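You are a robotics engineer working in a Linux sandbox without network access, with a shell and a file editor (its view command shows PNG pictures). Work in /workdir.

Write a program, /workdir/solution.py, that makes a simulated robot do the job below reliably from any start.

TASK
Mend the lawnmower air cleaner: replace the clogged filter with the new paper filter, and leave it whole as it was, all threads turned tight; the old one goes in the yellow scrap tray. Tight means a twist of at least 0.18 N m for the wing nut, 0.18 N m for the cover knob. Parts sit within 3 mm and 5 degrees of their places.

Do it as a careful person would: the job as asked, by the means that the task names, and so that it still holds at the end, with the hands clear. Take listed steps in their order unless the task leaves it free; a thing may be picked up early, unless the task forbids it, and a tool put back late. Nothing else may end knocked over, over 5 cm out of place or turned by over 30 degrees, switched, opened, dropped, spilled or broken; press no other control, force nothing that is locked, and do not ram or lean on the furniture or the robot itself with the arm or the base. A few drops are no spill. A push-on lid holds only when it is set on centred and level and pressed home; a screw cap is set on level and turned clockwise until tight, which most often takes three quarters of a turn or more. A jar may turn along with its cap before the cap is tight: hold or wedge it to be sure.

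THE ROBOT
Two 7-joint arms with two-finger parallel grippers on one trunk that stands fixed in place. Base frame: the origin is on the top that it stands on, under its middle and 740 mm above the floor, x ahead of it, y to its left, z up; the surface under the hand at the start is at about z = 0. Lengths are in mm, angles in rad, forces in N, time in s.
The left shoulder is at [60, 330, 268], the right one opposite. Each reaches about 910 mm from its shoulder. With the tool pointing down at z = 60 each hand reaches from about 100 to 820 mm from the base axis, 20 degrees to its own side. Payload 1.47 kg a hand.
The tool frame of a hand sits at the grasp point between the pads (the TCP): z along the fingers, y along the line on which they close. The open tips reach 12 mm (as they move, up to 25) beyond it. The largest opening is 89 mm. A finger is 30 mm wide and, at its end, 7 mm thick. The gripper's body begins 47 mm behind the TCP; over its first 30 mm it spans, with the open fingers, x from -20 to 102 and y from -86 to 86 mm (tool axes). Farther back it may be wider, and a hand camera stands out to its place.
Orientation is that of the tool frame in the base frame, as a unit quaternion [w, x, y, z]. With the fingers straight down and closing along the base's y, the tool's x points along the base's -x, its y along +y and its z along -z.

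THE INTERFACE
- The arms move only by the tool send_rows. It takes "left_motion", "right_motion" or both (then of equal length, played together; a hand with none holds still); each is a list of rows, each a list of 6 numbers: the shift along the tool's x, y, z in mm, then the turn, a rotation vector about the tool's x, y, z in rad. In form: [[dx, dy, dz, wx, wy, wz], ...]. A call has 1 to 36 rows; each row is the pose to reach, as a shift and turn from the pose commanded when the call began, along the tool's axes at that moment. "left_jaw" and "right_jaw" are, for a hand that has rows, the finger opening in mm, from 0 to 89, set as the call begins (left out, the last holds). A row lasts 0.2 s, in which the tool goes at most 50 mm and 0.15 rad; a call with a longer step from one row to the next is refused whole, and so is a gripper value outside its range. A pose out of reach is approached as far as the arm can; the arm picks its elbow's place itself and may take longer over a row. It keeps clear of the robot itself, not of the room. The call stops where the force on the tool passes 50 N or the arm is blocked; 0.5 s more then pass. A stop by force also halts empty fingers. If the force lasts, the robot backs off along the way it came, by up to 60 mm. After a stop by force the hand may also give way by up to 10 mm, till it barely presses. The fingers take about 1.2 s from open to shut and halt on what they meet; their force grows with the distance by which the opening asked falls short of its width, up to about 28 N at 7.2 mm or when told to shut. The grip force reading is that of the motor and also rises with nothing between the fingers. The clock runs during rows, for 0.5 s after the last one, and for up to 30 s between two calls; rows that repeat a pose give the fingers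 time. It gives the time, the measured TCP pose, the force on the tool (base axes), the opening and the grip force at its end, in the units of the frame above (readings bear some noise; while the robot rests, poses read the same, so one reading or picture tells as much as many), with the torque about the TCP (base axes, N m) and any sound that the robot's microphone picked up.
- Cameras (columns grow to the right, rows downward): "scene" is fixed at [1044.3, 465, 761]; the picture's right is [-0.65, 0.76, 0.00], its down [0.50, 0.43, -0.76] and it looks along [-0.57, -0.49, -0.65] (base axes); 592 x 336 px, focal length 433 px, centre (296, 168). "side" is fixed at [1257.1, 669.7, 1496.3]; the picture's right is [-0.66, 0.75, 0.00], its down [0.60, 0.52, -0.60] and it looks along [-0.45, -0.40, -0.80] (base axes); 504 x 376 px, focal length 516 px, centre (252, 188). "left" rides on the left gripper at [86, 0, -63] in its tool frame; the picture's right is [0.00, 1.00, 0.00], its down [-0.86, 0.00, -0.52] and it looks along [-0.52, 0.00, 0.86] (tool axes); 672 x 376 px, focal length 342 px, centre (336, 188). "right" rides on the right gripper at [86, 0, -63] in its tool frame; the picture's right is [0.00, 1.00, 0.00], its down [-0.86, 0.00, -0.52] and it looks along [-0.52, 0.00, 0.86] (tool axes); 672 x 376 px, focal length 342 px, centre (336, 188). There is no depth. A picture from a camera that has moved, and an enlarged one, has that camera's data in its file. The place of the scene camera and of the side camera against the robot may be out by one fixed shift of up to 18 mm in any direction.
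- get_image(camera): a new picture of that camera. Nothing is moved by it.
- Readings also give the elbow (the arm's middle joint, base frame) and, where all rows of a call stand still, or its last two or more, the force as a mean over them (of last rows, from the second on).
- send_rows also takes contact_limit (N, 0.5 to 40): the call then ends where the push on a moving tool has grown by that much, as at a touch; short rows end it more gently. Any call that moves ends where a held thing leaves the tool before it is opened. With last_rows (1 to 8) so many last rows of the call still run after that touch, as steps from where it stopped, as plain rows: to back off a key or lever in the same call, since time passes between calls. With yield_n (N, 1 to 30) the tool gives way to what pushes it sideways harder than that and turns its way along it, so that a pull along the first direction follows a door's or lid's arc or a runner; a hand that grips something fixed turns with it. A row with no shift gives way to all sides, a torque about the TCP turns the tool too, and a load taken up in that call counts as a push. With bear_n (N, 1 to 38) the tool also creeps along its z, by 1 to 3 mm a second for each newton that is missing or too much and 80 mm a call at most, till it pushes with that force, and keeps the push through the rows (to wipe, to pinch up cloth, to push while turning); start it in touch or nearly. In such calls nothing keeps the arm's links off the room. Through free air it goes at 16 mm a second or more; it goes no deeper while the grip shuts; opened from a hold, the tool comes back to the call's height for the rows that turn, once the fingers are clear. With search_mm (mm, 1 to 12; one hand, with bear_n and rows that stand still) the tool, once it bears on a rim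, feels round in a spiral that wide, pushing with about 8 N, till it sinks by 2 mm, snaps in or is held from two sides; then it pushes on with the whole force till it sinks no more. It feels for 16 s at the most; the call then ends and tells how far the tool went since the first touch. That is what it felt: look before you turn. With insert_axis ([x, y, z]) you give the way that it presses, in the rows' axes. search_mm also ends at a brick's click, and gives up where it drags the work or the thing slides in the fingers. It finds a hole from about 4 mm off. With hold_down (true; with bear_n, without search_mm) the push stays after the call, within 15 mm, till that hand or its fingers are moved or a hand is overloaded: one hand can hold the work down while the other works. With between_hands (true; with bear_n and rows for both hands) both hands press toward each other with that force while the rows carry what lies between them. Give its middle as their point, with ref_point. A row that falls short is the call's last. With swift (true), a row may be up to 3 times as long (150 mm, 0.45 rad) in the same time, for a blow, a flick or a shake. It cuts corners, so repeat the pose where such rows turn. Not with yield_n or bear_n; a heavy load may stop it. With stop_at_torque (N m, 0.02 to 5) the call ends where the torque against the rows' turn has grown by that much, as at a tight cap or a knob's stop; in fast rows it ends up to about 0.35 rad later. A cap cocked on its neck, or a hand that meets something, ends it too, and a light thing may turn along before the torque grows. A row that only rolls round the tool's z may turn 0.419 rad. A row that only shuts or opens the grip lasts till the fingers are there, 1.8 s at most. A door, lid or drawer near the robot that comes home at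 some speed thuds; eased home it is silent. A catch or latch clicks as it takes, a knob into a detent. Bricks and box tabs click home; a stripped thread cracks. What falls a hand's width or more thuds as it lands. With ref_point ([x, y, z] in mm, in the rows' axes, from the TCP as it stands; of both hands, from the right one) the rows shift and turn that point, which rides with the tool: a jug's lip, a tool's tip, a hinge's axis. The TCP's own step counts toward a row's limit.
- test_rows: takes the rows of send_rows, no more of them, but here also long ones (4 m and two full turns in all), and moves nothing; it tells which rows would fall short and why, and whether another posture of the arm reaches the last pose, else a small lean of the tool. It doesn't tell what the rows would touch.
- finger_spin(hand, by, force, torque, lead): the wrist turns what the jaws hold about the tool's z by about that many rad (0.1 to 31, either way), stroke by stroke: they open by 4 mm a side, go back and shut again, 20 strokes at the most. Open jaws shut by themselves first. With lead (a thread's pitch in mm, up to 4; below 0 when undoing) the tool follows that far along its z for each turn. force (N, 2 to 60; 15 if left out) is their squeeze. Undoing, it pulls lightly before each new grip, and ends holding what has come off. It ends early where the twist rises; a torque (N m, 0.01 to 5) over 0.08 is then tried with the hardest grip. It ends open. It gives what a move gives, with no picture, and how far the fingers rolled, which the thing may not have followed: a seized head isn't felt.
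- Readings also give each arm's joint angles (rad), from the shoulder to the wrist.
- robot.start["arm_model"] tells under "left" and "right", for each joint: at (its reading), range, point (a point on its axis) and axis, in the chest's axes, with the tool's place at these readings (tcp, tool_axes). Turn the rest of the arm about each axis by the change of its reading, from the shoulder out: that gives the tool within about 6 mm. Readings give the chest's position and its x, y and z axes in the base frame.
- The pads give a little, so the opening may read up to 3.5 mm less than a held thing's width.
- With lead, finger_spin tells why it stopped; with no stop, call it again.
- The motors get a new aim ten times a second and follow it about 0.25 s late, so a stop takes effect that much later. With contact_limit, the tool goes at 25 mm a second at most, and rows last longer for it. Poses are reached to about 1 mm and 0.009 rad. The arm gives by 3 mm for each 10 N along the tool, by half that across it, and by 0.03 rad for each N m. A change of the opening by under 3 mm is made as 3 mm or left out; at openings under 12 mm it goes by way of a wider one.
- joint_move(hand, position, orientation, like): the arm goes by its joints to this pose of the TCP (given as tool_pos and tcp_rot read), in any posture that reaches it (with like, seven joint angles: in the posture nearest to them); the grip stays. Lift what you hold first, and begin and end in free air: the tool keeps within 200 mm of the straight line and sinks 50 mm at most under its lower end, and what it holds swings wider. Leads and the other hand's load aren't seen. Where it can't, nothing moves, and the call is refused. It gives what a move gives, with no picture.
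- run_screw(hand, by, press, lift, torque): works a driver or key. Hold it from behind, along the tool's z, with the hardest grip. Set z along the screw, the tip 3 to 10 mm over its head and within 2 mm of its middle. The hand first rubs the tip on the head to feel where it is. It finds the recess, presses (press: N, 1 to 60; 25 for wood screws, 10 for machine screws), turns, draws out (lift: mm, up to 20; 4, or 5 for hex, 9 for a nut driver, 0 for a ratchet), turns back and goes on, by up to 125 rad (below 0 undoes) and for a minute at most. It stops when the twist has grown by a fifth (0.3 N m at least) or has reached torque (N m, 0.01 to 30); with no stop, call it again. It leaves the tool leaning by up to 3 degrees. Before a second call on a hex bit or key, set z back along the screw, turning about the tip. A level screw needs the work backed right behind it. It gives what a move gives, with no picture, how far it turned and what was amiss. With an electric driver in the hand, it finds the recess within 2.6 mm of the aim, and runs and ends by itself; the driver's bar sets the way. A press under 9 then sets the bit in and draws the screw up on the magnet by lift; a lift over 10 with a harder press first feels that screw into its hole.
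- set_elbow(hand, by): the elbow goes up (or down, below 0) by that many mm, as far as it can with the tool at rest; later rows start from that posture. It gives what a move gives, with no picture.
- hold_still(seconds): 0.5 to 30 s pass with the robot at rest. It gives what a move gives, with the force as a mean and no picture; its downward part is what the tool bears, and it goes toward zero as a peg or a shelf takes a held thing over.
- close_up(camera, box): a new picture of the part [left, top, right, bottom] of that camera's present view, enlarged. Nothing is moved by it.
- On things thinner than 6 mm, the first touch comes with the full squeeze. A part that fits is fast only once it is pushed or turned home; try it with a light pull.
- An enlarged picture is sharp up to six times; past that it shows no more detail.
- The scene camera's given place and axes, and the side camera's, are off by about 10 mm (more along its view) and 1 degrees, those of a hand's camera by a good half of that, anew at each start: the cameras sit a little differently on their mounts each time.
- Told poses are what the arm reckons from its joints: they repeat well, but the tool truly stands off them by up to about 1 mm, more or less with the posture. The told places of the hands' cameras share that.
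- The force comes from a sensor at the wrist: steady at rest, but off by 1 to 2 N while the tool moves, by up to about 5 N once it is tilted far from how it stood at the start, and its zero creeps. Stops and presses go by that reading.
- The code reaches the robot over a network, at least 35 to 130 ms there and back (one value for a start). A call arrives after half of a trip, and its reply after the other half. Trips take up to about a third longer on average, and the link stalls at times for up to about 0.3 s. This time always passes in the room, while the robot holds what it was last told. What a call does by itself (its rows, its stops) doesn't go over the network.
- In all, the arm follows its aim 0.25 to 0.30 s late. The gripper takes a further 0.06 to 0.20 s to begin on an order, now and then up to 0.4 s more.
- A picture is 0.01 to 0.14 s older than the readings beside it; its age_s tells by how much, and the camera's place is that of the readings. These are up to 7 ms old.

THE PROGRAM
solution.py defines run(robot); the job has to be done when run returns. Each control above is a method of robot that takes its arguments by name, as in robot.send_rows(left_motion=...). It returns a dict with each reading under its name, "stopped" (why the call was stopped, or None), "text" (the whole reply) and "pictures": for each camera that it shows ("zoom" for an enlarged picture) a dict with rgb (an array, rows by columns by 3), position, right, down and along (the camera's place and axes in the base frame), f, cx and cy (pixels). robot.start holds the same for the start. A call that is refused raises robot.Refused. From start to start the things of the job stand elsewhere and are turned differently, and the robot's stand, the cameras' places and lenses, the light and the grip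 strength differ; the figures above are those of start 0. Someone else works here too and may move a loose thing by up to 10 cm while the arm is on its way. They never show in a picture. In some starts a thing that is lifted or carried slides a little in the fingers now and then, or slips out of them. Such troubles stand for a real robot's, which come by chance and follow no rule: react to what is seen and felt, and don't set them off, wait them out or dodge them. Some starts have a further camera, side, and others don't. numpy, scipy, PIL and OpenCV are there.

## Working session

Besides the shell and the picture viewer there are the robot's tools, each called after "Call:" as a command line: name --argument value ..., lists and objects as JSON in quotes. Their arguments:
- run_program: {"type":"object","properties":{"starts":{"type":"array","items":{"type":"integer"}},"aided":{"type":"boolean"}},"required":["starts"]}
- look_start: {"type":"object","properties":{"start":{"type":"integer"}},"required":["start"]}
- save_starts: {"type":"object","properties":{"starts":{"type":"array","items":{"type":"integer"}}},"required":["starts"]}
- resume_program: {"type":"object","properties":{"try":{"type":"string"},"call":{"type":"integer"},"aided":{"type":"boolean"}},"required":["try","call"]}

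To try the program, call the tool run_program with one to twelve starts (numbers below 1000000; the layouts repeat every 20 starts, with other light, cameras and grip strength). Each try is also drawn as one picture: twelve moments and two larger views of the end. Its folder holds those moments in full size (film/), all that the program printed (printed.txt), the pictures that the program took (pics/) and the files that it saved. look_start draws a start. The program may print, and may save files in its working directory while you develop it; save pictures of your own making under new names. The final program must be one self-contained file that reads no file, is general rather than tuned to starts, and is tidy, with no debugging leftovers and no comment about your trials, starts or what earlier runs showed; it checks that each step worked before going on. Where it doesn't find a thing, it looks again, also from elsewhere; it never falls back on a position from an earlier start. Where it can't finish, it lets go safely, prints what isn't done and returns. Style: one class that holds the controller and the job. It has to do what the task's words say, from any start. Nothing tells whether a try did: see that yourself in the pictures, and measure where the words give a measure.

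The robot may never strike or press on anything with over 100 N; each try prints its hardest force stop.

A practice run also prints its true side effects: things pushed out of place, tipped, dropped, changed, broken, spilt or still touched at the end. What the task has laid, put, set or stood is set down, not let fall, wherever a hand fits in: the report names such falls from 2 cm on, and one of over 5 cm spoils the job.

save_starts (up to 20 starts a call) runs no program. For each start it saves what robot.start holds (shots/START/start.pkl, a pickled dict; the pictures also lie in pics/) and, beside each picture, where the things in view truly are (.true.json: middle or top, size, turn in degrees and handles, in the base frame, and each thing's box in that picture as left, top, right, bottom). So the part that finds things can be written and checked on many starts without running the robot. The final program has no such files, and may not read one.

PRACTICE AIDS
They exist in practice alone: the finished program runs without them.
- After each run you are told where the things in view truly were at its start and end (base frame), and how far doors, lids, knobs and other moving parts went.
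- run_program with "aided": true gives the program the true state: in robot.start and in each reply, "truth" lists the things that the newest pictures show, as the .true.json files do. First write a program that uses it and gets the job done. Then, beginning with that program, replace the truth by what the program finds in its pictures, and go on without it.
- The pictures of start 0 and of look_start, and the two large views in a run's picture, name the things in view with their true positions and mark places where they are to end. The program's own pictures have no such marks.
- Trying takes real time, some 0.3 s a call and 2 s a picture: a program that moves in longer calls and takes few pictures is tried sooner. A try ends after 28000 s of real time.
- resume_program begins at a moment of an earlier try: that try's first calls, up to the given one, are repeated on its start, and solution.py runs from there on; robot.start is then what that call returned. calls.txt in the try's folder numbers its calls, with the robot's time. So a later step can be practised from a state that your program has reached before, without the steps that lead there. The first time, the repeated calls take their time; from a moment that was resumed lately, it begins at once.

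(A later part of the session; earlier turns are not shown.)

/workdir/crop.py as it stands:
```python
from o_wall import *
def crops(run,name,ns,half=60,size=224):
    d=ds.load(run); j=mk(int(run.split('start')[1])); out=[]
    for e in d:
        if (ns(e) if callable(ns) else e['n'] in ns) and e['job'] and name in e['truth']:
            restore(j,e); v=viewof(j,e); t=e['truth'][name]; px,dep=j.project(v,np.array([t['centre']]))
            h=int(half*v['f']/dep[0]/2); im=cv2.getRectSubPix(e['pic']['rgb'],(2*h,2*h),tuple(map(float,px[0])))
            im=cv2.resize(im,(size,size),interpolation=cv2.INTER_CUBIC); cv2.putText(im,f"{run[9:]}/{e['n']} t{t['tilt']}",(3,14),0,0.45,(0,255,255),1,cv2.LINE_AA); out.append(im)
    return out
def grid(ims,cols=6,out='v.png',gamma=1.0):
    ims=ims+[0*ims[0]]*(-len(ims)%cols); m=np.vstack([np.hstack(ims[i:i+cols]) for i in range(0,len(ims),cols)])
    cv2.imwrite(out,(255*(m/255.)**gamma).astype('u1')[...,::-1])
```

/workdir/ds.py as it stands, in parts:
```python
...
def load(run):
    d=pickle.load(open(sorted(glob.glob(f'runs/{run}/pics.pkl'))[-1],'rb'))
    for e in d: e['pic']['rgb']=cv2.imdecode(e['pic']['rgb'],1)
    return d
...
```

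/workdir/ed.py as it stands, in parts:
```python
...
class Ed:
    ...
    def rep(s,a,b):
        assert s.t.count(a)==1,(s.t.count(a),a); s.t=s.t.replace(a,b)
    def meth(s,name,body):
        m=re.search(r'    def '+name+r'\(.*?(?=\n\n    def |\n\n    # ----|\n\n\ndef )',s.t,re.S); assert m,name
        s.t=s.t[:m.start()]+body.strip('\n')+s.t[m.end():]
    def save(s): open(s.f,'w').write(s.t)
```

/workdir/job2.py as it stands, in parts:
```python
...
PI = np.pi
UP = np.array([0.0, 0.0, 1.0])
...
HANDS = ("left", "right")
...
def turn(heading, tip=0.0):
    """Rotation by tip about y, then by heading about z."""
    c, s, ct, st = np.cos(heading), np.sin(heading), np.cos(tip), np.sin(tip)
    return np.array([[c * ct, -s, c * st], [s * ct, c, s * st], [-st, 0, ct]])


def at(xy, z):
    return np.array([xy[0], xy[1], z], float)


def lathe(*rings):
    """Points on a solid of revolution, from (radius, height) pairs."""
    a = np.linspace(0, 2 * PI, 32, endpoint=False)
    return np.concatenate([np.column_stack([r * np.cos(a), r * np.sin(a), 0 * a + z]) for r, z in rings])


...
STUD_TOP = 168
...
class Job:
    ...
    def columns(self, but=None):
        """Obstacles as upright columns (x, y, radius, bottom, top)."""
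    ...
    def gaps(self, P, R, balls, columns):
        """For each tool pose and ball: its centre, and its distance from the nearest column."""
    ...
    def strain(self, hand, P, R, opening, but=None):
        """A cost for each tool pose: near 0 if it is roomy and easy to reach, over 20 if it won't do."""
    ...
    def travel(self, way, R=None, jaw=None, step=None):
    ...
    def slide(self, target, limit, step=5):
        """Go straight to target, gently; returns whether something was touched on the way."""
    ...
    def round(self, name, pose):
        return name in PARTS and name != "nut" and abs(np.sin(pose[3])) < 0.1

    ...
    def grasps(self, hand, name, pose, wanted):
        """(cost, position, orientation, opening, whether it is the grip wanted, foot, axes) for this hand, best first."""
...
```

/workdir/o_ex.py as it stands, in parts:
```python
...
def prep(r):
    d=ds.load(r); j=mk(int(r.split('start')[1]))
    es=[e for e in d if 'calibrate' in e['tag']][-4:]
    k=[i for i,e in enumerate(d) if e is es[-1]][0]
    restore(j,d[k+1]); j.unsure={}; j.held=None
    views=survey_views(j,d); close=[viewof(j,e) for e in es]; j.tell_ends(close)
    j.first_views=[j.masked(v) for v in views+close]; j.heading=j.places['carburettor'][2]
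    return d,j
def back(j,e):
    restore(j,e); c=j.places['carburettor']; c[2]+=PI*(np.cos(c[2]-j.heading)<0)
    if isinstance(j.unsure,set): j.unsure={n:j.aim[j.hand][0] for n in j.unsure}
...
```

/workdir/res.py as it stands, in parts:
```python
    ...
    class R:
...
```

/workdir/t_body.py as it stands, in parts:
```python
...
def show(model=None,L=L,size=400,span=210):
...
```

```bash
cd /workdir && cat dbg2.py har2.py res.py x6.py mkres.py ed.py tr.sh
```

```text
import pickle, traceback, time
NAMES={'knob':'cover knob','cover':'air filter cover','nut':'wing nut','old filter':'clogged filter','new filter':'paper filter','carburettor':'mower carburettor','tray':'yellow scrap tray','leaflet':'leaflet'}
SKIP=('play','order','run','<module>','_run_module_as_main','_run_code','attempt','f','wrapped')
QUIET=False
class Spy:
    def __init__(s,robot):
        s.r=robot; s.start=robot.start; s.Refused=robot.Refused; s.truth={}; s.n=0; s.f=open('trace.txt','w'); s.job=None; s.pics=[]; s.last={}; s.t=0
        s.take(robot.start)
        for k,p in robot.start['pictures'].items(): s.keep('start '+k,p,robot.start)
    def keep(s,tag,p,state):
        q=dict(p); q['rgb']=cv2.imencode('.png',p['rgb'])[1]; j=s.job
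        s.pics.append(dict(tag=tag,n=s.n,pic=q,truth=dict(s.truth),now=list(s.now),held=j and j.held,hand=j and j.hand,state={k:v for k,v in state.items() if k not in ('pictures','truth','text')},
             job=j and {k:pickle.loads(pickle.dumps(getattr(j,k))) for k in ('mount','main','hand','stack','places','unsure','held','grip','aim','wall')}))
    def take(s,r):
        s.now={}
        for t in r.get('truth') or []:
            for k,v in NAMES.items():
                if t['name']==v and ('centre' in t or k not in s.now):
                    s.now[k]=s.truth[k]=t
    def __getattr__(s,name):
        def f(**k):
            j=s.job; h=j.hand
            fr=[x.name for x in traceback.extract_stack()[:-1] if x.name not in SKIP][-4:]
            try: r=getattr(s.r,name)(**k)
            except s.Refused as e:
                print('REFUSED',name,'/'.join(fr),e,file=s.f,flush=True); raise
            s.n+=1; s.t=r.get('time',s.t); s.take(r)
            if name in ('get_image','close_up'):
                for c,p in r['pictures'].items(): s.keep('/'.join(fr),p,{**j.state,**r})
            if h+'_tool_pos' in r:
                p=np.array(r[h+'_tool_pos']); w,x,y,z=r[h+'_tcp_rot']; R=Rotation.from_quat([x,y,z,w]).as_matrix()
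                inh=''
                if j.held in s.now:
                    t=s.now[j.held]; inh=f" in-hand {np.round(R.T@(np.array(t['centre'])-p),0)} tilt {t['tilt']} yaw {t['yaw']}"
                    q=R.T@(np.array(t['centre'])-p); old=s.last.get('inhand')
                    if old and old[0]==j.held and name=='send_rows' and j.held not in j.stack and abs(q-old[1]).max()>2.2 and not QUIET: print('   SLID',j.held,np.round(old[1]),np.round(q),'w',r[h+'_gripper_width'],'call',s.n,r['time'],'/'.join(fr))
                    s.last['inhand']=(j.held,q)
                elif not j.held: s.last['inhand']=None
                print(s.n,r.get('time'),name,h[0],'/'.join(fr),p,'lean',round(float(np.arccos(np.clip(-R[2,2],-1,1))),2),'q',np.round(r[h+'_joint angles'][4:],1),'elb',np.round(r[h+'_elbow']),'F',r[h+'_wrist_force'],'Tz',r[h+'_ft_torque'][2],'w',r[h+'_gripper_width'],j.held,inh,(r['stopped'] or '')[:150],[l for l in r['text'].split('\n') if not l.startswith(('time','left_','right_','chest','left j','right j','stopped','hardest','stops so'))] or '',file=s.f,flush=True)
            else: print(s.n,name,'/'.join(fr),r.get('text','')[:200],file=s.f,flush=True)
            for k_,t in s.now.items():
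                c=np.array(t.get('centre',t.get('top')))
                if k_ in s.last and k_!=j.held and np.linalg.norm((c-s.last[k_])[:2])>4 and k_!=getattr(s,'was',None): QUIET or print('   MOVED',k_,s.last[k_],'->',c,t.get('tilt'),'call',s.n,'/'.join(fr)); print('   MOVED',k_,s.last[k_],c,file=s.f)
                s.last[k_]=c
            s.was=j.held
            return r
        return f
class Watched(Job):
    def note(s,what,x):
        if isinstance(x,list):
            t=s.robot.truth.get({'calibration':'carburettor','nut on stud':'nut'}.get(what,what))
            c=np.array(t.get('centre',t.get('top')))[:2] if t else np.zeros(2)
            x=' | '.join(f"{a:.2f} {b:.2f} d{np.round(p[:2]-c,1)} h{np.degrees(p[2]):.0f}/{t and t['yaw']} tip{p[3]:.1f} z{p[4]:.0f}" for a,b,p in x)
        print('   NOTE',what,x,file=s.robot.f,flush=True)
    def attempt(s,step,*a):
        print('STEP',step.__name__,a,file=s.robot.f,flush=True)
        def wrapped(*b):
            try: return step(*b)
            except (RuntimeError,s.robot.Refused) as e:
                print('  at call',s.robot.n,'/'.join(x.name for x in traceback.extract_tb(e.__traceback__) if x.name not in SKIP),end=' '); print('TROUBLE',e,file=s.robot.f,flush=True); raise
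        return Job.attempt(s,wrapped,*a)
    def recover(s):
        try: return Job.recover(s)
        except (RuntimeError,s.robot.Refused) as e:
            print('  at call',s.robot.n,'/'.join(x.name for x in traceback.extract_tb(e.__traceback__) if x.name not in SKIP),end=' '); print('TROUBLE',e,file=s.robot.f,flush=True); raise
def run(robot):
    spy=Spy(robot); job=Watched(spy); spy.job=job; t0=time.process_time()
    try: job.run()
    except Exception as e:
        print('CRASH',spy.n,repr(e)[:200],[(x.name,x.lineno) for x in traceback.extract_tb(e.__traceback__)])
    print('main',job.main,'calls',spy.n,'sim',spy.t,'cpu',round(time.process_time()-t0))
    pickle.dump(spy.pics,open('pics.pkl','wb'))

CAP=1000; DROPS=4; CHANCE={'knob':0.4,'nut':0.4,'cover':0.25,'old filter':0.3,'new filter':0.35}; SEED=0
class Dropper(Watched):
    left=DROPS; rng=None
    def order(s,c,**k):
        if s.robot.n>CAP: raise KeyError('cap')
        return Watched.order(s,c,**k)
    def examine(s,name):
        n=s.robot.n; Watched.examine(s,name); t=s.robot.truth[name]; p=s.places.get(name)
        if p is None: print(f" [stud {t['centre'][2]:.0f} t{t['tilt']}]",end=''); return
        d=np.linalg.norm(p[:2]-t['centre'][:2]); ok=abs(abs(np.degrees(p[3]))-t['tilt'])<15 and d<4; c=s.places['carburettor']
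        print(f" {t['tilt']}"+('P' if p[4]>8 else '')+(f"<{s.robot.n-n}>" if s.robot.n-n>30 else '')+('' if ok else f"(!est {np.degrees(p[3]):.0f} d{d:.0f} c{s.robot.n})"),end='')
    def play(s,poses,jaw=None,**limits):
        s.rng=s.rng or np.random.default_rng(SEED+int(abs(s.state['right_tool_pos'][0]*10)))
        fr=[x.name for x in traceback.extract_stack()]
        if s.held and s.held not in s.stack and s.true_grip and s.left and 'hop' in fr and fr[-2]=='travel' and 'recover' not in fr and len(poses)>3:
            near=[i for i,(p,R) in enumerate(poses[:-1]) if p[2]>150 and np.linalg.norm((p[:2]-s.places['carburettor'][:2]))<150]
            if near and s.rng.random()<CHANCE[s.held]:
                k=max(0,s.rng.choice(near)-2); s.left-=1; name=s.held
                if k: Watched.play(s,poses[:k])
                Watched.play(s,poses[k:k+5],min(89,s.width+20)); print(f"\n c{s.robot.n} {name}:",end='')
                raise Slip('slip')
        return Watched.play(s,poses,jaw,**limits)
    def attempt(s,step,*a):
        print('STEP',step.__name__,a,file=s.robot.f,flush=True)
        for trial in range(6):
            try:
                if trial: Job.recover(s)
                return step(*a)
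            except (RuntimeError,s.robot.Refused) as e:
                print('TROUBLE',e,file=s.robot.f,flush=True); trouble=str(e)
                if not isinstance(e,Slip): print(f" {{c{s.robot.n} {trouble[:48]}}}",end='')
        raise RuntimeError(trouble)
class Slip(RuntimeError): pass
def run(robot):
    spy=Spy(robot); job=Dropper(spy); spy.job=job; t0=time.process_time()
    try: job.run()
    except Exception as e:
        print('CRASH',spy.n,repr(e)[:200],[(x.name,x.lineno) for x in traceback.extract_tb(e.__traceback__)][-4:])
    print('main',job.main,'calls',spy.n,'sim',spy.t,'cpu',round(time.process_time()-t0))
    pickle.dump(spy.pics,open('pics.pkl','wb'))
QUIET=True

def resumed(robot,cls):
    start,S,truth=pickle.load(open('/workdir/res.pkl','rb'))
    class R:
        Refused=robot.Refused
        def __getattr__(s,k): return getattr(robot,k)
    r=R(); r.start={**start,**robot.start,'pictures':{}}
    spy=Spy(r); spy.truth.update(truth); job=cls(spy); spy.job=job
    for k,v in S.items(): setattr(job,k,v)
    return spy,job
def guarded(spy,job,f):
    t0=time.process_time()
    try: f()
    except Exception as e: print('CRASH',spy.n,repr(e)[:200],[(x.name,x.lineno) for x in traceback.extract_tb(e.__traceback__)][-4:])
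    print('calls',spy.n,'sim',spy.t,'cpu',round(time.process_time()-t0)); pickle.dump(spy.pics,open('pics.pkl','wb'))

def run(robot):
    spy,j=resumed(robot,Dropper); j.left=0
    def f():
        j.attempt(j.remove,'knob'); j.look(); print(spy.truth['knob']['centre'],spy.truth['knob']['tilt'],spy.truth['carburettor']['centre'])
    guarded(spy,j,f)
# mkres.py RUN N : dump the job's state at picture call N to res.pkl (for resume experiments)
from o_ex import *
run,n=sys.argv[1],int(sys.argv[2]); d,j=prep(run); e=[e for e in d if e['n']==n][-1]; back(j,e)
fv=[dict(v,rgb=v['rgb'].astype('u1'),maps={k:m for k,m in v['maps'].items() if k in('red','grey','black','wood')}) for v in j.first_views]
S={k:getattr(j,k) for k in ('mount','main','hand','stack','places','unsure','held','grip','aim','wall')}
S.update(first_views=fv,wood=sum(j.from_above(v,v['maps']['wood'],0,BENCH) for v in fv))
start={k:v for k,v in j.robot.start.items() if k not in('pictures','truth')}; start.update(e['state'])
pickle.dump((start,S,e['truth']),open('res.pkl','wb')); print(e['tag'],j.unsure,{k:np.round(p,1) for k,p in j.places.items()})
import re
class Ed:
    def __init__(s,f='job2.py'): s.f=f; s.t=open(f).read()
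    def rep(s,a,b):
        assert s.t.count(a)==1,(s.t.count(a),a); s.t=s.t.replace(a,b)
    def meth(s,name,body):
        m=re.search(r'    def '+name+r'\(.*?(?=\n\n    def |\n\n    # ----|\n\n\ndef )',s.t,re.S); assert m,name
        s.t=s.t[:m.start()]+body.strip('\n')+s.t[m.end():]
    def save(s): open(s.f,'w').write(s.t)
#!/bin/bash
# tr.sh RUN from to [width]
awk -v a=$2 -v b=$3 '{if($1 ~ /^[0-9]+$/) n=$1} n>=a&&n<=b' runs/$1/trace.txt | sed -e "s/elb \[[^]]*\]//" -e "s/send_rows //" -e 's/hop\/travel/hop/' -e 's/stopped in row/row/' -e 's/  */ /g' | cut -c1-${4:-260}
```

```bash
cd /workdir && cat > p19.py <<'EOF'
from ed import Ed
e=Ed()
e.rep("return np.median(depths) > 0.45","return max(depths) > 0.58")
e.rep("{wanted, -0.55, -0.3, 0, 0.3, 0.6, 0.95}","{wanted, -0.75, -0.55, -0.3, 0, 0.3, 0.6, 0.95, 1.15}")
e.rep("if z_up > -0.55 or neck","if z_up > -0.4 or neck")
e.meth("lift",'''
    def lift(self, off_stud):
        """Draw the gripped part out: gently until it is known to be free, then straight off the stud or back the way the hand came."""
        name, (p, R) = self.held, self.aim[self.hand]
        out = UP if off_stud else -R[:, 2]
        if self.slide(p + 10 * out, 8):
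            raise RuntimeError(f"the {name} is stuck")
        self.stack = [part for part in self.stack if part != name]
        self.places.pop(name, None)
        self.missed = []
        if off_stud:
            self.travel([at(p, max(p[2] + 10, STUD_TOP + 16 + np.linalg.norm(self.grip[0])))], step=13)
        elif out[2] < 0.99:
            self.travel([p + 45 * out], step=13)
''')
e.save()
EOF
python p19.py && cat t_pin.py && cat job2.py dbg2.py har2.py res.py x6.py > solution.py
```

```text
from o_ex import *
d,j=prep('034_start1'); e=[e for e in d if e['n']==528][-1]; back(j,e)
for name,tip in (('nut',2.29),('nut',PI/2),('nut',PI),('knob',PI),('knob',PI/2)):
    pose=np.array([485,66,0.6,tip,0]); foot,axes=j.frame(name,pose); print(name,tip,'foot',foot.round(1),'pinch z',(foot+axes[:,2]*8)[2].round(1))
    seen=set(); out=[]
    for cost,p,R,width,true,foot,axes in j.pinches(name,pose,0.0):
        a=R.T@axes[:,2]; c=R.T@(foot+axes[:,2]*8-p)
        key=(round(cost,1),width,round(R[2,0],2),round(c[0]))
        if key in seen: continue
        seen.add(key); out.append((round(cost,1),width,'xup',round(R[2,0],2),'inhand',np.round(c),'tilt in hand',round(np.degrees(np.arctan2(a[0],-a[2])))))
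    for o in sorted(out,key=lambda o:o[0])[:8]: print('  ',*o)
```

Call:
resume_program --try "038_start108" --call 59 --aided true

```text
start 108: the program ran to its end; ended at 285 s after 84 calls; force stops 0; side effects: ac knob is still touched; picture: runs/041_start108/film.png
truly, at the start (base frame, mm): mower carburettor middle [337.0, -6.0, 84.0], turned -144.0 degrees; paper filter middle [189.0, -177.0, 26.0], turned -164.0 degrees; air filter cover middle [337.0, -6.0, 113.0], turned -144.0 degrees; cover knob middle [337.0, -6.0, 163.0], turned -144.0 degrees; yellow scrap tray top [515.0, 150.0, 4.0], turned -135.0 degrees; yellow scrap tray middle [515.0, 150.0, 18.0], turned -135.0 degrees; leaflet middle [586.0, -74.0, 133.0], turned -138.0 degrees; pliers middle [282.0, 355.0, 8.0], turned -137.0 degrees
truly, at the end (base frame, mm): mower carburettor middle [339.0, -18.0, 84.0], turned -144.0 degrees; paper filter middle [189.0, -177.0, 26.0], turned -164.0 degrees; air filter cover middle [341.0, -25.0, 127.0], turned -131.0 degrees; wing nut middle [339.0, -18.0, 137.0], turned -143.0 degrees; cover knob middle [315.0, 25.0, 310.0], turned -179.0 degrees; yellow scrap tray top [515.0, 150.0, 4.0], turned -135.0 degrees; leaflet middle [586.0, -74.0, 133.0], turned -138.0 degrees; yellow scrap tray middle [515.0, 150.0, 18.0], turned -135.0 degrees
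 180P {c21 the fingers touched something on the way to the } 180P {c39 the fingers touched something on the way to the } 180P {c59 the fingers touched something on the way to the } 180P {c78 the knob is stuck} {c80 it found no way there; nothing moved} {c82 it found no way there; nothing moved}CRASH 82 RuntimeError('it found no way there; nothing moved') [('guarded', 1440), ('f', 1447), ('attempt', 1418)]
calls 82 sim 285.3 cpu 8
```

```bash
cd /workdir && ./tr.sh 041_start108 0 90 330 | cut -c1-330
```

```text
STEP remove ('knob',)
1 get_image fetch/examine/examine/look taken
2 157.8 r view_carburettor/look_at_stud/hop [263.7 55. 228. ] lean 0.0 q [ 0.1 1.1 -1.5] F [0.2, 0.1, -0.5] Tz -0.01 w 46.0 None 
3 160.0 r view_carburettor/look_at_stud/hop [306.3 10.2 227.9] lean 0.01 q [ 0.2 1.1 -0.6] F [0.3, -0.2, -0.2] Tz 0.0 w 46.0 None 
4 161.6 r view_carburettor/look_at_stud/hop [329.8 -14.9 227.9] lean 0.0 q [ 0.2 1.1 -0.1] F [0.1, -0.1, -0.1] Tz -0.01 w 46.0 None 
5 get_image on_stud/view_carburettor/look_at_stud/look taken
 NOTE carburettor 0.66 0.28 d[0.4 0.1] h215/-144.0 tip0.0 z0 | 0.66 0.28 d[0.4 0.1] h215/-144.0 tip0.0 z0
 NOTE knob -1.00 0.00 d[ 25.5 -22.9] h0/113.0 tip0.0 z190
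 NOTE knob 0.55 0.26 d[-5.1 1.7] h161/113.0 tip0.4 z12 | 0.55 0.25 d[-5.2 1.7] h160/113.0 tip0.4 z12 | 0.52 0.18 d[-3.3 2.3] h200/113.0 tip1.6 z12 | 0.52 0.31 d[ 1.3 -0.6] h0/113.0 tip0.0 z12
 NOTE knob 0.03 0.12 d[-202.8 283.2] h142/113.0 tip1.6 z0 | 0.03 0.14 d[-203.3 279.1] h313/113.0 tip1.6 z0 | 0.02 0.18 d[-198.4 284.2] h-27/113.0 tip1.6 z0 | 0.02 0.12 d[-203.9 283.8] h-31/113.0 tip0.4 z0
6 test_rows examine/look_around/first_in_reach/reaches every row is in reach
7 165.2 r examine/look_around/hop [277.9 76.4 227.9] lean 0.0 q [ 0. 1.1 -0.7] F [0.3, -0.3, -0.2] Tz 0.0 w 88.8 None 
8 167.0 r examine/look_around/hop [260.8 107.5 160. ] lean 0.0 q [-0.1 0.9 -0.8] F [0.2, 0.0, -0.2] Tz 0.0 w 88.8 None 
9 get_image examine/examine/look_around/look taken
10 test_rows examine/look_around/first_in_reach/reaches every row is in reach
11 169.2 r examine/look_around/hop [211.2 43.1 159.7] lean 0.0 q [ 0.2 0.9 -1.8] F [0.5, -0.1, -0.2] Tz 0.0 w 88.8 None 
12 get_image examine/examine/look_around/look taken
13 test_rows examine/look_around/first_in_reach/reaches every row is in reach
14 171.6 r examine/look_around/hop [292.8 77.7 160.5] lean 0.0 q [-0.1 0.9 -0.8] F [0.2, 0.0, -0.1] Tz -0.01 w 88.8 None 
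15 173.6 r examine/look_around/hop [365.9 107.5 160. ] lean 0.0 q [-0.2 1. 0.1] F [0.0, 0.0, -0.2] Tz 0.0 w 88.8 None 
16 get_image examine/examine/look_around/look taken
 NOTE knob 0.40 0.21 d[ 0.2 -0.9] h-0/113.0 tip0.0 z12 | 0.35 0.16 d[-1.6 3.5] h122/113.0 tip0.4 z12 | 0.33 0.15 d[-0.2 3.3] h59/113.0 tip0.4 z12 | 0.33 0.16 d[1.1 3.7] h222/113.0 tip0.4 z12 | 0.30 0.13 d[-4.8 4.7] h152/113.0 tip1.6 z12 | 0.30 0.14 d[-3.2 3.3] h-28/113.0 tip1.6 z12 | 0.30 0.14 d[0. 8.2] h93/113.0 tip1.6 z12 | 0.
 NOTE hole [0.29 0.3 1.06]
17 test_rows fetch/pick/first_in_reach/reaches every row is in reach
18 177.3 r fetch/pick/hop [310.8 58.9 160.1] lean 0.62 q [-0.6 1.6 -0.3] F [-2.2, 1.3, -1.1] Tz 0.13 w 52.8 None 
19 178.9 r fetch/pick/hop [298. 48.5 73.4] lean 0.75 q [-0.8 1.6 -0.3] F [-2.5, 1.6, -1.2] Tz 0.17 w 52.8 None 
20 179.7 r remove/fetch/pick/travel [299.2 48.9 73.8] lean 0.75 q [-0.8 1.6 -0.3] F [-2.2, 1.4, -1.3] Tz 0.16 w 52.8 None 
21 183.0 r remove/fetch/pick/slide [306. 31. 52.5] lean 0.75 q [-0.8 1.5 -0.3] F [-2.7, 2.0, -1.3] Tz 0.11 w 52.8 None row 14 (right hand): the force on the tool changed by as much as was asked; the commanded pose now lies on the row's line, as far along as 
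TROUBLE the fingers touched something on the way to the knob
22 186.0 r guarded/recover [290.5 68.3 97. ] lean 0.75 q [-0.7 1.7 -0.3] F [-2.4, 1.2, -1.3] Tz 0.16 w 52.8 None 
23 test_rows examine/look_around/first_in_reach/reaches every row is in reach
24 test_rows examine/look_around/hop/reaches every row is in reach
25 188.4 r examine/look_around/hop [268.1 96.9 160.1] lean 0.18 q [-0.4 1.1 -0.7] F [-0.5, 0.3, -0.5] Tz 0.0 w 88.8 None 
26 189.5 r examine/look_around/hop [260.1 107.2 160.3] lean 0.0 q [-0.2 0.9 -0.8] F [0.2, -0.1, -0.2] Tz -0.01 w 88.8 None 
27 get_image examine/examine/look_around/look taken
28 test_rows examine/look_around/first_in_reach/reaches every row is in reach
29 191.7 r examine/look_around/hop [210.2 43. 160.6] lean 0.0 q [ 0.2 0.9 -1.9] F [0.3, -0.2, -0.2] Tz 0.0 w 88.8 None 
30 get_image examine/examine/look_around/look taken
31 test_rows examine/look_around/first_in_reach/reaches every row is in reach
32 194.2 r examine/look_around/hop [291.5 77.1 160. ] lean 0.0 q [-0.1 0.9 -0.7] F [-0.1, -0.5, -0.1] Tz -0.01 w 88.8 None 
33 196.2 r examine/look_around/hop [364.9 108.2 159.7] lean 0.0 q [-0.3 1. 0.1] F [0.1, -0.2, 0.1] Tz -0.01 w 88.8 None 
34 get_image examine/examine/look_around/look taken
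 NOTE knob 0.39 0.19 d[ 0.1 -1.2] h0/113.0 tip0.0 z12 | 0.34 0.16 d[0.2 4.2] h116/113.0 tip0.4 z12 | 0.34 0.17 d[-1.3 1.9] h201/113.0 tip0.4 z12 | 0.33 0.16 d[-2.2 0.8] h65/113.0 tip0.4 z12 | 0.31 0.19 d[-0.9 5.4] h295/113.0 tip1.6 z12 | 0.31 0.16 d[-1.2 7.7] h106/113.0 tip1.6 z12 | 0.30 0.16 d[-1.3 7.6] h104/113.0 tip1.6 z12 | 
 NOTE hole [0.28 0.29 1.29]
35 test_rows fetch/pick/first_in_reach/reaches every row is in reach
36 199.8 r fetch/pick/hop [311.4 58.7 160.4] lean 0.63 q [-0.7 1.6 -0.3] F [-2.1, 1.1, -0.9] Tz 0.13 w 54.0 None 
37 201.4 r fetch/pick/hop [299. 47.9 73.5] lean 0.75 q [-0.8 1.6 -0.3] F [-2.4, 1.3, -1.3] Tz 0.17 w 54.0 None 
38 202.2 r remove/fetch/pick/travel [298.9 47.8 73.9] lean 0.75 q [-0.8 1.6 -0.3] F [-2.3, 1.3, -1.3] Tz 0.17 w 54.0 None 
39 205.3 r remove/fetch/pick/slide [305.3 30.7 53. ] lean 0.75 q [-0.8 1.6 -0.3] F [-3.3, 1.7, -1.5] Tz 0.15 w 54.0 None row 13 (right hand): the force on the tool changed by as much as was asked; the commanded pose now lies on the row's line, as far along as 
TROUBLE the fingers touched something on the way to the knob
40 208.3 r guarded/recover [289.9 68.1 96.9] lean 0.75 q [-0.8 1.7 -0.3] F [-2.2, 1.4, -1.2] Tz 0.15 w 54.0 None 
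41 test_rows examine/look_around/first_in_reach/reaches every row is in reach
42 test_rows examine/look_around/hop/reaches every row is in reach
43 210.8 r examine/look_around/hop [267.7 97. 159.8] lean 0.19 q [-0.4 1.2 -0.6] F [-0.8, 0.0, -0.4] Tz 0.01 w 88.8 None 
44 211.8 r examine/look_around/hop [259.2 107. 160. ] lean 0.0 q [-0.2 0.9 -0.8] F [0.3, -0.1, -0.2] Tz -0.01 w 88.8 None 
45 get_image examine/examine/look_around/look taken
46 test_rows examine/look_around/first_in_reach/reaches every row is in reach
47 214.1 r examine/look_around/hop [209.9 43.2 160.1] lean 0.0 q [ 0.3 0.9 -1.9] F [0.3, 0.2, -0.1] Tz 0.0 w 88.8 None 
48 get_image examine/examine/look_around/look taken
49 test_rows examine/look_around/first_in_reach/reaches every row is in reach
50 216.5 r examine/look_around/hop [291.5 76.9 159.1] lean 0.0 q [-0.2 0.9 -0.7] F [0.2, 0.0, -0.2] Tz 0.0 w 88.8 None 
51 218.5 r examine/look_around/hop [364.5 106.7 159.7] lean 0.01 q [-0.3 1. 0.1] F [0.2, -0.2, -0.3] Tz 0.01 w 88.8 None 
52 get_image examine/examine/look_around/look taken
 NOTE knob 0.41 0.23 d[ 0.6 -0.8] h0/113.0 tip0.0 z12 | 0.36 0.16 d[-1.6 3.6] h116/113.0 tip0.4 z12 | 0.35 0.14 d[-1.8 2.5] h53/113.0 tip0.4 z12 | 0.32 0.17 d[-1.2 2.2] h202/113.0 tip0.4 z12 | 0.32 0.13 d[-2.1 8. ] h85/113.0 tip1.6 z12 | 0.31 0.13 d[0.2 8.1] h89/113.0 tip1.6 z12 | 0.31 0.19 d[-1.8 5.1] h297/113.0 tip1.6 z12 | 0.
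 NOTE hole [0.23 0.16 1.19]
53 222.1 r use/stow/hop [365. 85.7 400.3] lean 0.01 q [-0.2 1.6 0. ] F [0.2, 0.0, 0.1] Tz 0.0 w 88.8 None 
54 224.1 r use/stow/hop [ 372.5 -197.2 400.9] lean 0.0 q [ 0.2 1.6 -0.2] F [0.2, -0.3, 0.2] Tz 0.0 w 88.8 None 
55 test_rows fetch/pick/first_in_reach/reaches every row is in reach
56 232.1 l fetch/pick/hop [301.9 65.4 335.4] lean 1.15 q [ 1.4 1. -1.7] F [-0.2, 0.0, 1.1] Tz 0.03 w 54.0 None 
57 234.1 l fetch/pick/hop [301.4 66. 55.2] lean 1.15 q [ 2.1 1.1 -3. ] F [-0.2, 0.1, 1.1] Tz 0.03 w 54.0 None 
58 234.9 l remove/fetch/pick/travel [301.4 64.9 55.3] lean 1.15 q [ 2.1 1.1 -3. ] F [-0.5, 0.0, 0.8] Tz 0.06 w 54.0 None 
59 238.4 l remove/fetch/pick/slide [308.6 33.9 40.4] lean 1.15 q [ 2.2 1.1 -3.1] F [-0.3, 1.6, 1.3] Tz 0.07 w 54.0 None row 15 (left hand): the force on the tool changed by as much as was asked; the commanded pose now lies on the row's line, as far along as t 
TROUBLE the fingers touched something on the way to the knob
60 241.4 l guarded/recover [297.8 86.5 65.1] lean 1.15 q [ 2. 1.1 -3. ] F [-0.3, -0.3, 0.9] Tz 0.05 w 54.0 None 
61 244.1 l look_around/first_in_reach/mind_wrist/go_home [298.2 87.1 330.1] lean 1.15 q [ 1.3 1. -1.7] F [-0.6, 0.3, 0.6] Tz 0.06 w 54.0 None 
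62 246.8 joint_move l look_around/first_in_reach/mind_wrist/go_home [350.6 164.8 380.2] lean 0.0 q [ 0. 1.6 -0. ] F [0.0, -0.2, -0.2] Tz 0.0 w 54.0 None 
63 test_rows examine/look_around/first_in_reach/reaches every row is in reach
64 253.1 l examine/look_around/hop [164.3 55.6 209.5] lean 0.0 q [-0.1 1.1 -2.1] F [-0.2, 0.2, -0.2] Tz -0.01 w 88.8 None 
65 get_image examine/examine/look_around/look taken
66 test_rows examine/look_around/first_in_reach/reaches every row is in reach
67 261.1 l examine/look_around/hop [305.9 119. 209.3] lean 0.01 q [0.3 1.1 1.8] F [-0.1, -0.4, -0.3] Tz 0.0 w 88.8 None 
68 262.7 l examine/look_around/hop [312.3 121.7 159.9] lean 0.01 q [0.4 1. 2. ] F [0.0, -0.2, -0.2] Tz -0.01 w 88.8 None 
69 get_image examine/examine/look_around/look taken
70 test_rows examine/look_around/first_in_reach/reaches every row is in reach
71 264.5 l examine/look_around/hop [365.3 107.5 160.1] lean 0.0 q [0.2 0.9 1.5] F [0.0, -0.5, -0.3] Tz -0.01 w 88.8 None 
72 get_image examine/examine/look_around/look taken
 NOTE knob 0.36 0.22 d[-0.4 -2.1] h-0/113.0 tip0.0 z12 | 0.36 0.19 d[-1. 2.5] h175/113.0 tip0.4 z12 | 0.36 0.18 d[-1. 2.5] h175/113.0 tip0.4 z12 | 0.35 0.18 d[-1.2 3.9] h87/113.0 tip0.4 z12 | 0.35 0.15 d[-1.3 6.7] h275/113.0 tip0.4 z12 | 0.32 0.20 d[1.3 6.7] h289/113.0 tip1.6 z12 | 0.32 0.18 d[0.9 6.8] h74/113.0 tip1.6 z12 | 0.3
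 NOTE hole [0.27 0.76 0.97]
73 test_rows fetch/pick/first_in_reach/reaches every row is in reach
74 271.7 l fetch/pick/hop [292.5 61.5 54.7] lean 1.15 q [ 2.5 1.1 -3.1] F [-0.3, 0.0, 0.6] Tz 0.04 w 54.0 None 
75 272.5 l remove/fetch/pick/travel [292.5 61.3 54.8] lean 1.15 q [ 2.5 1.1 -3.1] F [-0.5, 0.1, 0.6] Tz 0.05 w 54.0 None 
76 276.3 l remove/fetch/pick/slide [306.9 27. 37.4] lean 1.15 q [ 2.6 1.1 -3. ] F [-0.2, 0.9, -1.0] Tz 0.04 w 54.0 None row 15 (left hand): the force on the tool changed by as much as was asked; the commanded pose now lies on the row's line, as far along as t 
77 278.3 l fetch/pick/shut/jaws [310.8 32.7 38. ] lean 1.15 q [ 2.6 1.1 -3. ] F [5.8, 11.4, 0.7] Tz 0.42 w 34.0 None 
 MOVED knob [312. 17. 22.] [317. 20. 22.]
78 279.3 l fetch/pick/lift/slide [310.4 32.7 38.7] lean 1.14 q [ 2.6 1.1 -3. ] F [-1.2, 1.1, 0.7] Tz 0.08 w 34.0 knob in-hand [-9. 0. 20.] tilt 180 yaw 112.0 row 2 (left hand): the force on the tool changed by as much as was asked; the commanded pose now lies on the row's line, as far along as th 
TROUBLE the knob is stuck
79 280.1 l guarded/recover/jaws [310.7 32.7 38.4] lean 1.14 q [ 2.6 1.1 -3. ] F [-0.6, 0.4, 0.6] Tz 0.08 w 34.0 knob in-hand [-9. 0. 19.] tilt 180 yaw 112.0 
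80 283.3 l set_down/first_in_reach/mind_wrist/go_home [311.2 31.9 329.1] lean 1.14 q [ 2.2 -0.2 -2.5] F [-0.5, -0.3, 0.4] Tz 0.07 w 32.8 knob in-hand [-13. -1. 15.] tilt 97 yaw -179.0 
 MOVED carburettor [336. -6. 84.] [339. -18. 84.]
 MOVED cover [336. -6. 113.] [341. -25. 127.]
REFUSED joint_move set_down/first_in_reach/mind_wrist/go_home it found no way there; nothing moved
TROUBLE it found no way there; nothing moved
81 284.2 l guarded/recover/jaws [311.1 32. 328.3] lean 1.14 q [ 2.2 -0.2 -2.5] F [-0.5, -0.1, 0.4] Tz 0.07 w 32.8 knob in-hand [-13. -1. 15.] tilt 97 yaw -179.0 
82 285.3 l set_down/first_in_reach/mind_wrist/go_home [311.1 32. 328.4] lean 1.14 q [ 2.2 -0.2 -2.5] F [-0.5, 0.1, 0.4] Tz 0.05 w 32.8 knob in-hand [-13. -1. 15.] tilt 97 yaw -179.0 
REFUSED joint_move set_down/first_in_reach/mind_wrist/go_home it found no way there; nothing moved
TROUBLE it found no way there; nothing moved
```

View /workdir/runs/041_start108/film.png

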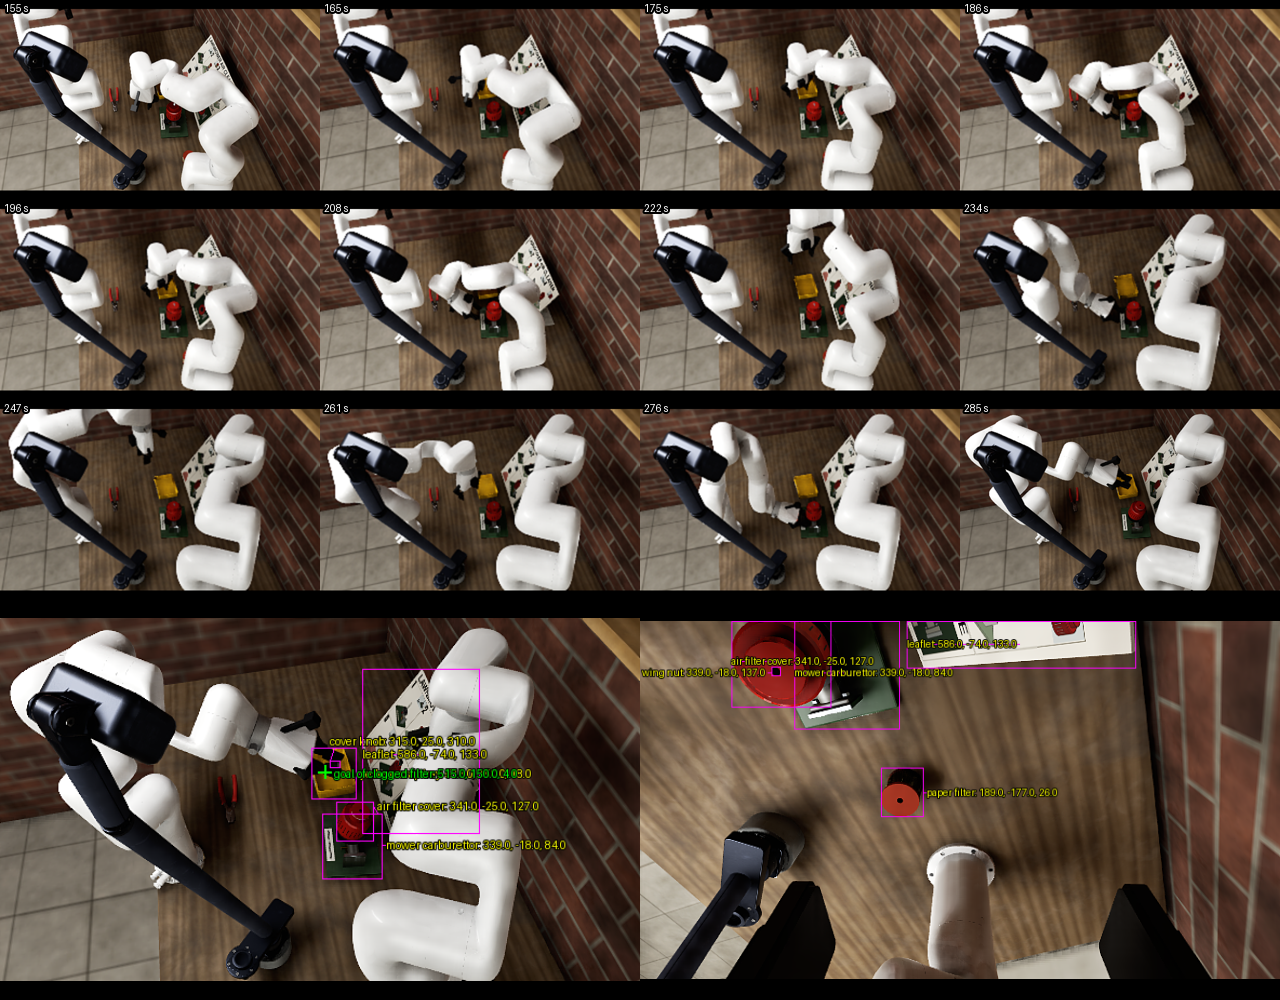

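```bash
cd /workdir && cat o_ex.py | head -60; cat > t_gr.py <<'EOF'
from o_ex import *
d,j=prep('038_start108'); e=[e for e in d if e['n']==59][-1]; back(j,e)
pose=np.array([312,17,PI,PI,12.]); j.places['knob']=pose
c=j.places['carburettor']; print(c)
for hand in HANDS:
    j.hand=hand
    for o in j.grasps(hand,'knob',pose,0.0)[:8]:
        cost,p,R,op,true,foot,axes=o
        balls=j.balls(op); cen,gap=j.gaps(p[None],R[None],balls,j.columns('knob'))
        k=gap[0].argmin()
        print(hand,round(cost,1),'strain',j.strain(hand,p[None],R[None],op,'knob').round(1),'op',op,'loc',((p-at(c,0))@turn(c[2])).round(0),'z',(R[:,2]@turn(c[2])).round(2),'xup',R[2,0].round(2),'gap',gap[0][k].round(1),balls[k],'in',(R.T@(at(pose,21.5)-p)).round(0))
EOF
python t_gr.py
```

```text
from crop import *
import sys,time,os
def prep(r):
    d=ds.load(r); j=mk(int(r.split('start')[1]))
    es=[e for e in d if 'calibrate' in e['tag']][-4:]
    k=[i for i,e in enumerate(d) if e is es[-1]][0]
    restore(j,d[k+1]); j.unsure={}; j.held=None
    views=survey_views(j,d); close=[viewof(j,e) for e in es]; j.tell_ends(close)
    j.first_views=[j.masked(v) for v in views+close]; j.heading=j.places['carburettor'][2]
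    return d,j
def back(j,e):
    restore(j,e); c=j.places['carburettor']; c[2]+=PI*(np.cos(c[2]-j.heading)<0)
    if isinstance(j.unsure,set): j.unsure={n:j.aim[j.hand][0] for n in j.unsure}
def run(r,only=None):
    d,j=prep(r); notes=[]
    j.note=lambda *a: notes.append(a)
    groups=[]
    for k,e in enumerate(d):
        if not(e['job'] and 'look_around' in e['tag']): continue
        if groups and groups[-1][0]==k-1 and len(groups[-1][1])<3 and e['n']-groups[-1][1][-1]['n']<12: groups[-1][0]=k; groups[-1][1].append(e)
        else: groups.append([k,[e]])
    done=[]
    for _,g in groups:
        name=sorted(g[0]['job']['unsure'])[0]; t=g[-1]['truth'][name]
        if only and name not in only: continue
        views=[]
        for e in g: back(j,e); views.append(viewof(j,e))
        rough=j.places[name]; off=np.linalg.norm(rough[:2]-t['centre'][:2])
        key=(name,t['tilt'],t['yaw'],tuple(np.round(rough[:2]/20)))
        if key in done: continue
        done.append(key)
        t0=time.time(); p=j.make_out(views,name,rough); res=[n for n in notes if n[0]==name][-1][1]
        print(r,g[-1]['n'],len(g),name,f'off{off:.0f}',t['tilt'],t['yaw'],'->',None if p is None else f"{np.degrees(p[3]):.0f} {np.degrees(p[2]):.0f} {np.round(p[:2]-t['centre'][:2],1)} z{p[4]:.0f}",' | '.join(f"{a+2*b:.2f}={a:.2f} {b:.2f} t{q[3]:.1f}" for a,b,q in sorted(res,key=lambda x:-x[0]-2*x[1])[:2]),round(time.time()-t0),flush=True)
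if __name__=='__main__':
    for r in sys.argv[1:]: run(r,os.environ.get("ONLY"))
[337.50647327  -5.96918524   3.76163854   0.           0.        ]
left 33.6 strain [17.2] op 53.5 loc [  4. -42.  37.] z [ 0.38  0.83 -0.41] xup 0.91 gap -2.3 [  9.         -29.75        16.17619516   6.        ] in [-10.   0.  15.]
left 36.5 strain [20.1] op 53.5 loc [  5. -43.  37.] z [ 0.21  0.89 -0.41] xup 0.91 gap -2.3 [ 9.         29.75       16.17619516  6.        ] in [-10.   0.  15.]
left 41.2 strain [22.1] op 42.5 loc [  5. -43.  37.] z [ 0.21  0.89 -0.41] xup 0.91 gap -1.7 [ 9.         24.25       17.58440141  6.        ] in [-10.   0.  15.]
left 43.0 strain [23.9] op 42.5 loc [  4. -42.  37.] z [ 0.38  0.83 -0.41] xup 0.91 gap -5.4 [  9.         -24.25        17.58440141   6.        ] in [-10.   0.  15.]
left 46.8 strain [30.5] op 53.5 loc [  7. -43.  37.] z [ 0.03  0.91 -0.41] xup 0.91 gap -2.3 [ 9.         29.75       16.17619516  6.        ] in [-10.  -0.  15.]
left 50.5 strain [34.2] op 53.5 loc [  2. -41.  37.] z [ 0.53  0.74 -0.41] xup 0.91 gap -8.4 [  9.         -29.75        16.17619516   6.        ] in [-10.  -0.  15.]
left 51.2 strain [32.1] op 42.5 loc [  7. -43.  37.] z [ 0.03  0.91 -0.41] xup 0.91 gap -1.7 [ 9.         24.25       17.58440141  6.        ] in [-10.  -0.  15.]
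left 53.0 strain [36.6] op 53.5 loc [  9. -43.  37.] z [-0.15  0.9  -0.41] xup 0.91 gap -5.2 [ 7.   32.75 -3.    9.  ] in [-10.  -0.  15.]
right 32.5 strain [15.9] op 53.5 loc [  6. -38.  41.] z [ 0.15  0.66 -0.73] xup -0.68 gap -1.3 [ -7.   -32.75  -3.     9.  ] in [10.  0. 17.]
right 38.9 strain [22.3] op 53.5 loc [  7. -38.  41.] z [ 0.02  0.68 -0.73] xup -0.68 gap -6.9 [ -7.   -32.75  -3.     9.  ] in [10.  0. 17.]
right 41.9 strain [22.5] op 42.5 loc [  6. -38.  41.] z [ 0.15  0.66 -0.73] xup -0.68 gap -3.6 [-9.         24.25       17.58440141  6.        ] in [10.  0. 17.]
right 43.7 strain [27.1] op 53.5 loc [  6. -38.  41.] z [ 0.28  0.62 -0.73] xup -0.68 gap -5.9 [-9.         29.75       16.17619516  6.        ] in [10.  0. 17.]
right 49.3 strain [29.9] op 42.5 loc [  7. -38.  41.] z [ 0.02  0.68 -0.73] xup -0.68 gap -8.2 [ -7.   -27.25  -3.     9.  ] in [10.  0. 17.]
right 61.7 strain [42.4] op 42.5 loc [  6. -38.  41.] z [ 0.28  0.62 -0.73] xup -0.68 gap -9.1 [-9.         24.25       17.58440141  6.        ] in [10.  0. 17.]
right 65.9 strain [49.6] op 53.5 loc [  9. -43.  37.] z [-0.15  0.9  -0.41] xup 0.91 gap -5.2 [ 7.   32.75 -3.    9.  ] in [-10.  -0.  15.]
right 70.4 strain [51.3] op 42.5 loc [  9. -43.  37.] z [-0.15  0.9  -0.41] xup 0.91 gap -5.7 [ 7.   27.25 -3.    9.  ] in [-10.  -0.  15.]
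```

```bash
cd /workdir && cat crop.py | head -50; cat t_body.py
```

```text
from o_wall import *
def crops(run,name,ns,half=60,size=224):
    d=ds.load(run); j=mk(int(run.split('start')[1])); out=[]
    for e in d:
        if (ns(e) if callable(ns) else e['n'] in ns) and e['job'] and name in e['truth']:
            restore(j,e); v=viewof(j,e); t=e['truth'][name]; px,dep=j.project(v,np.array([t['centre']]))
            h=int(half*v['f']/dep[0]/2); im=cv2.getRectSubPix(e['pic']['rgb'],(2*h,2*h),tuple(map(float,px[0])))
            im=cv2.resize(im,(size,size),interpolation=cv2.INTER_CUBIC); cv2.putText(im,f"{run[9:]}/{e['n']} t{t['tilt']}",(3,14),0,0.45,(0,255,255),1,cv2.LINE_AA); out.append(im)
    return out
def grid(ims,cols=6,out='v.png',gamma=1.0):
    ims=ims+[0*ims[0]]*(-len(ims)%cols); m=np.vstack([np.hstack(ims[i:i+cols]) for i in range(0,len(ims),cols)])
    cv2.imwrite(out,(255*(m/255.)**gamma).astype('u1')[...,::-1])
from o_ex import *
L=[('034_start1',528),('034_start4',288),('034_start4',576),('038_start108',837),('038_start108',121),('034_start4',620),('038_start13',204),('038_start3',225),('038_start108',238)]
def show(model=None,L=L,size=400,span=210):
    ims=[];cache={}
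    for r,n in L:
        if r not in cache: cache[r]=prep(r)
        d,j=cache[r]; e=[e for e in d if e['n']==n][0]; back(j,e); v=viewof(j,e); pose=j.places['carburettor']; R=turn(pose[2])
        px,dep=j.project(v,np.array([at(pose,35)+15*R[:,0]])); h=span*v['f']/dep[0]/2; s=size/(2*h); o=px[0]-h
        im=cv2.warpAffine(e['pic']['rgb'],np.array([[s,0,-o[0]*s],[0,s,-o[1]*s]]),(size,size),flags=cv2.INTER_CUBIC); im=(255*(im/255.)**0.7).astype('u1')
        for k,pts in enumerate(model or []):
            q=(j.project(v,pts@R.T+at(pose,0))[0]-o)*s
            cv2.polylines(im,[cv2.convexHull(np.round(q*16).astype(np.int32))],True,[(0,255,255),(255,255,0),(255,0,255),(80,160,255)][k%4],1,cv2.LINE_AA,4)
        cv2.putText(im,f'{r[9:]}/{n}',(3,14),0,0.45,(0,255,255),1); ims.append(im)
    grid(ims,3)
if __name__=='__main__': show([block((-95,95),(-69.5,69.5),[12])])
```

```bash
cd /workdir && cat > t_b2.py <<'EOF'
from t_body import *
M=[lathe((10,42),(10,52))+(35,-25,0), lathe((9,38),(9,54))+(0,-22,0), lathe((42,68),(42,76)), lathe((16,14),(16,40))+(35,0,0)]
d=ds.load('038_start108'); print([(e['n'],e['tag'][-22:]) for e in d if e['job'] and 55<e['n']<260])
L=[('038_start108',n) for n in [e['n'] for e in d if e['job'] and 'look_around' in e['tag']][:6]]
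show(M,L,size=430,span=150)
EOF
python t_b2.py
```

```text
[(59, 'ove/fetch/examine/look'), (63, 'ttor/look_at_stud/look'), (67, 'gs/<genexpr>/tour/look'), (70, 'gs/<genexpr>/tour/look'), (73, 'gs/<genexpr>/tour/look'), (79, 'gs/<genexpr>/tour/look'), (83, 'amine/look_around/look'), (88, 'amine/look_around/look'), (91, 'amine/look_around/look'), (96, 'amine/look_around/look'), (100, 'amine/look_around/look'), (106, 'amine/look_around/look'), (109, 'amine/look_around/look'), (114, 'amine/look_around/look'), (121, 'amine/look_around/look'), (128, 'amine/look_around/look'), (131, 'amine/look_around/look'), (136, 'amine/look_around/look'), (140, 'amine/look_around/look'), (146, 'amine/look_around/look'), (152, 'amine/look_around/look'), (159, 'amine/look_around/look'), (162, 'amine/look_around/look'), (167, 'amine/look_around/look'), (171, 'amine/look_around/look'), (176, 'amine/look_around/look'), (182, 'amine/look_around/look'), (186, 'amine/look_around/look'), (191, 'amine/look_around/look'), (198, 'amine/look_around/look'), (202, 'amine/look_around/look'), (207, 'amine/look_around/look'), (210, 'amine/look_around/look'), (213, 'amine/look_around/look'), (217, 'amine/look_around/look'), (222, 'amine/look_around/look'), (225, 'amine/look_around/look'), (231, 'amine/look_around/look'), (238, 'amine/look_around/look'), (241, 'amine/look_around/look'), (246, 'amine/look_around/look'), (251, 'amine/look_around/look'), (256, 'amine/look_around/look')]
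```

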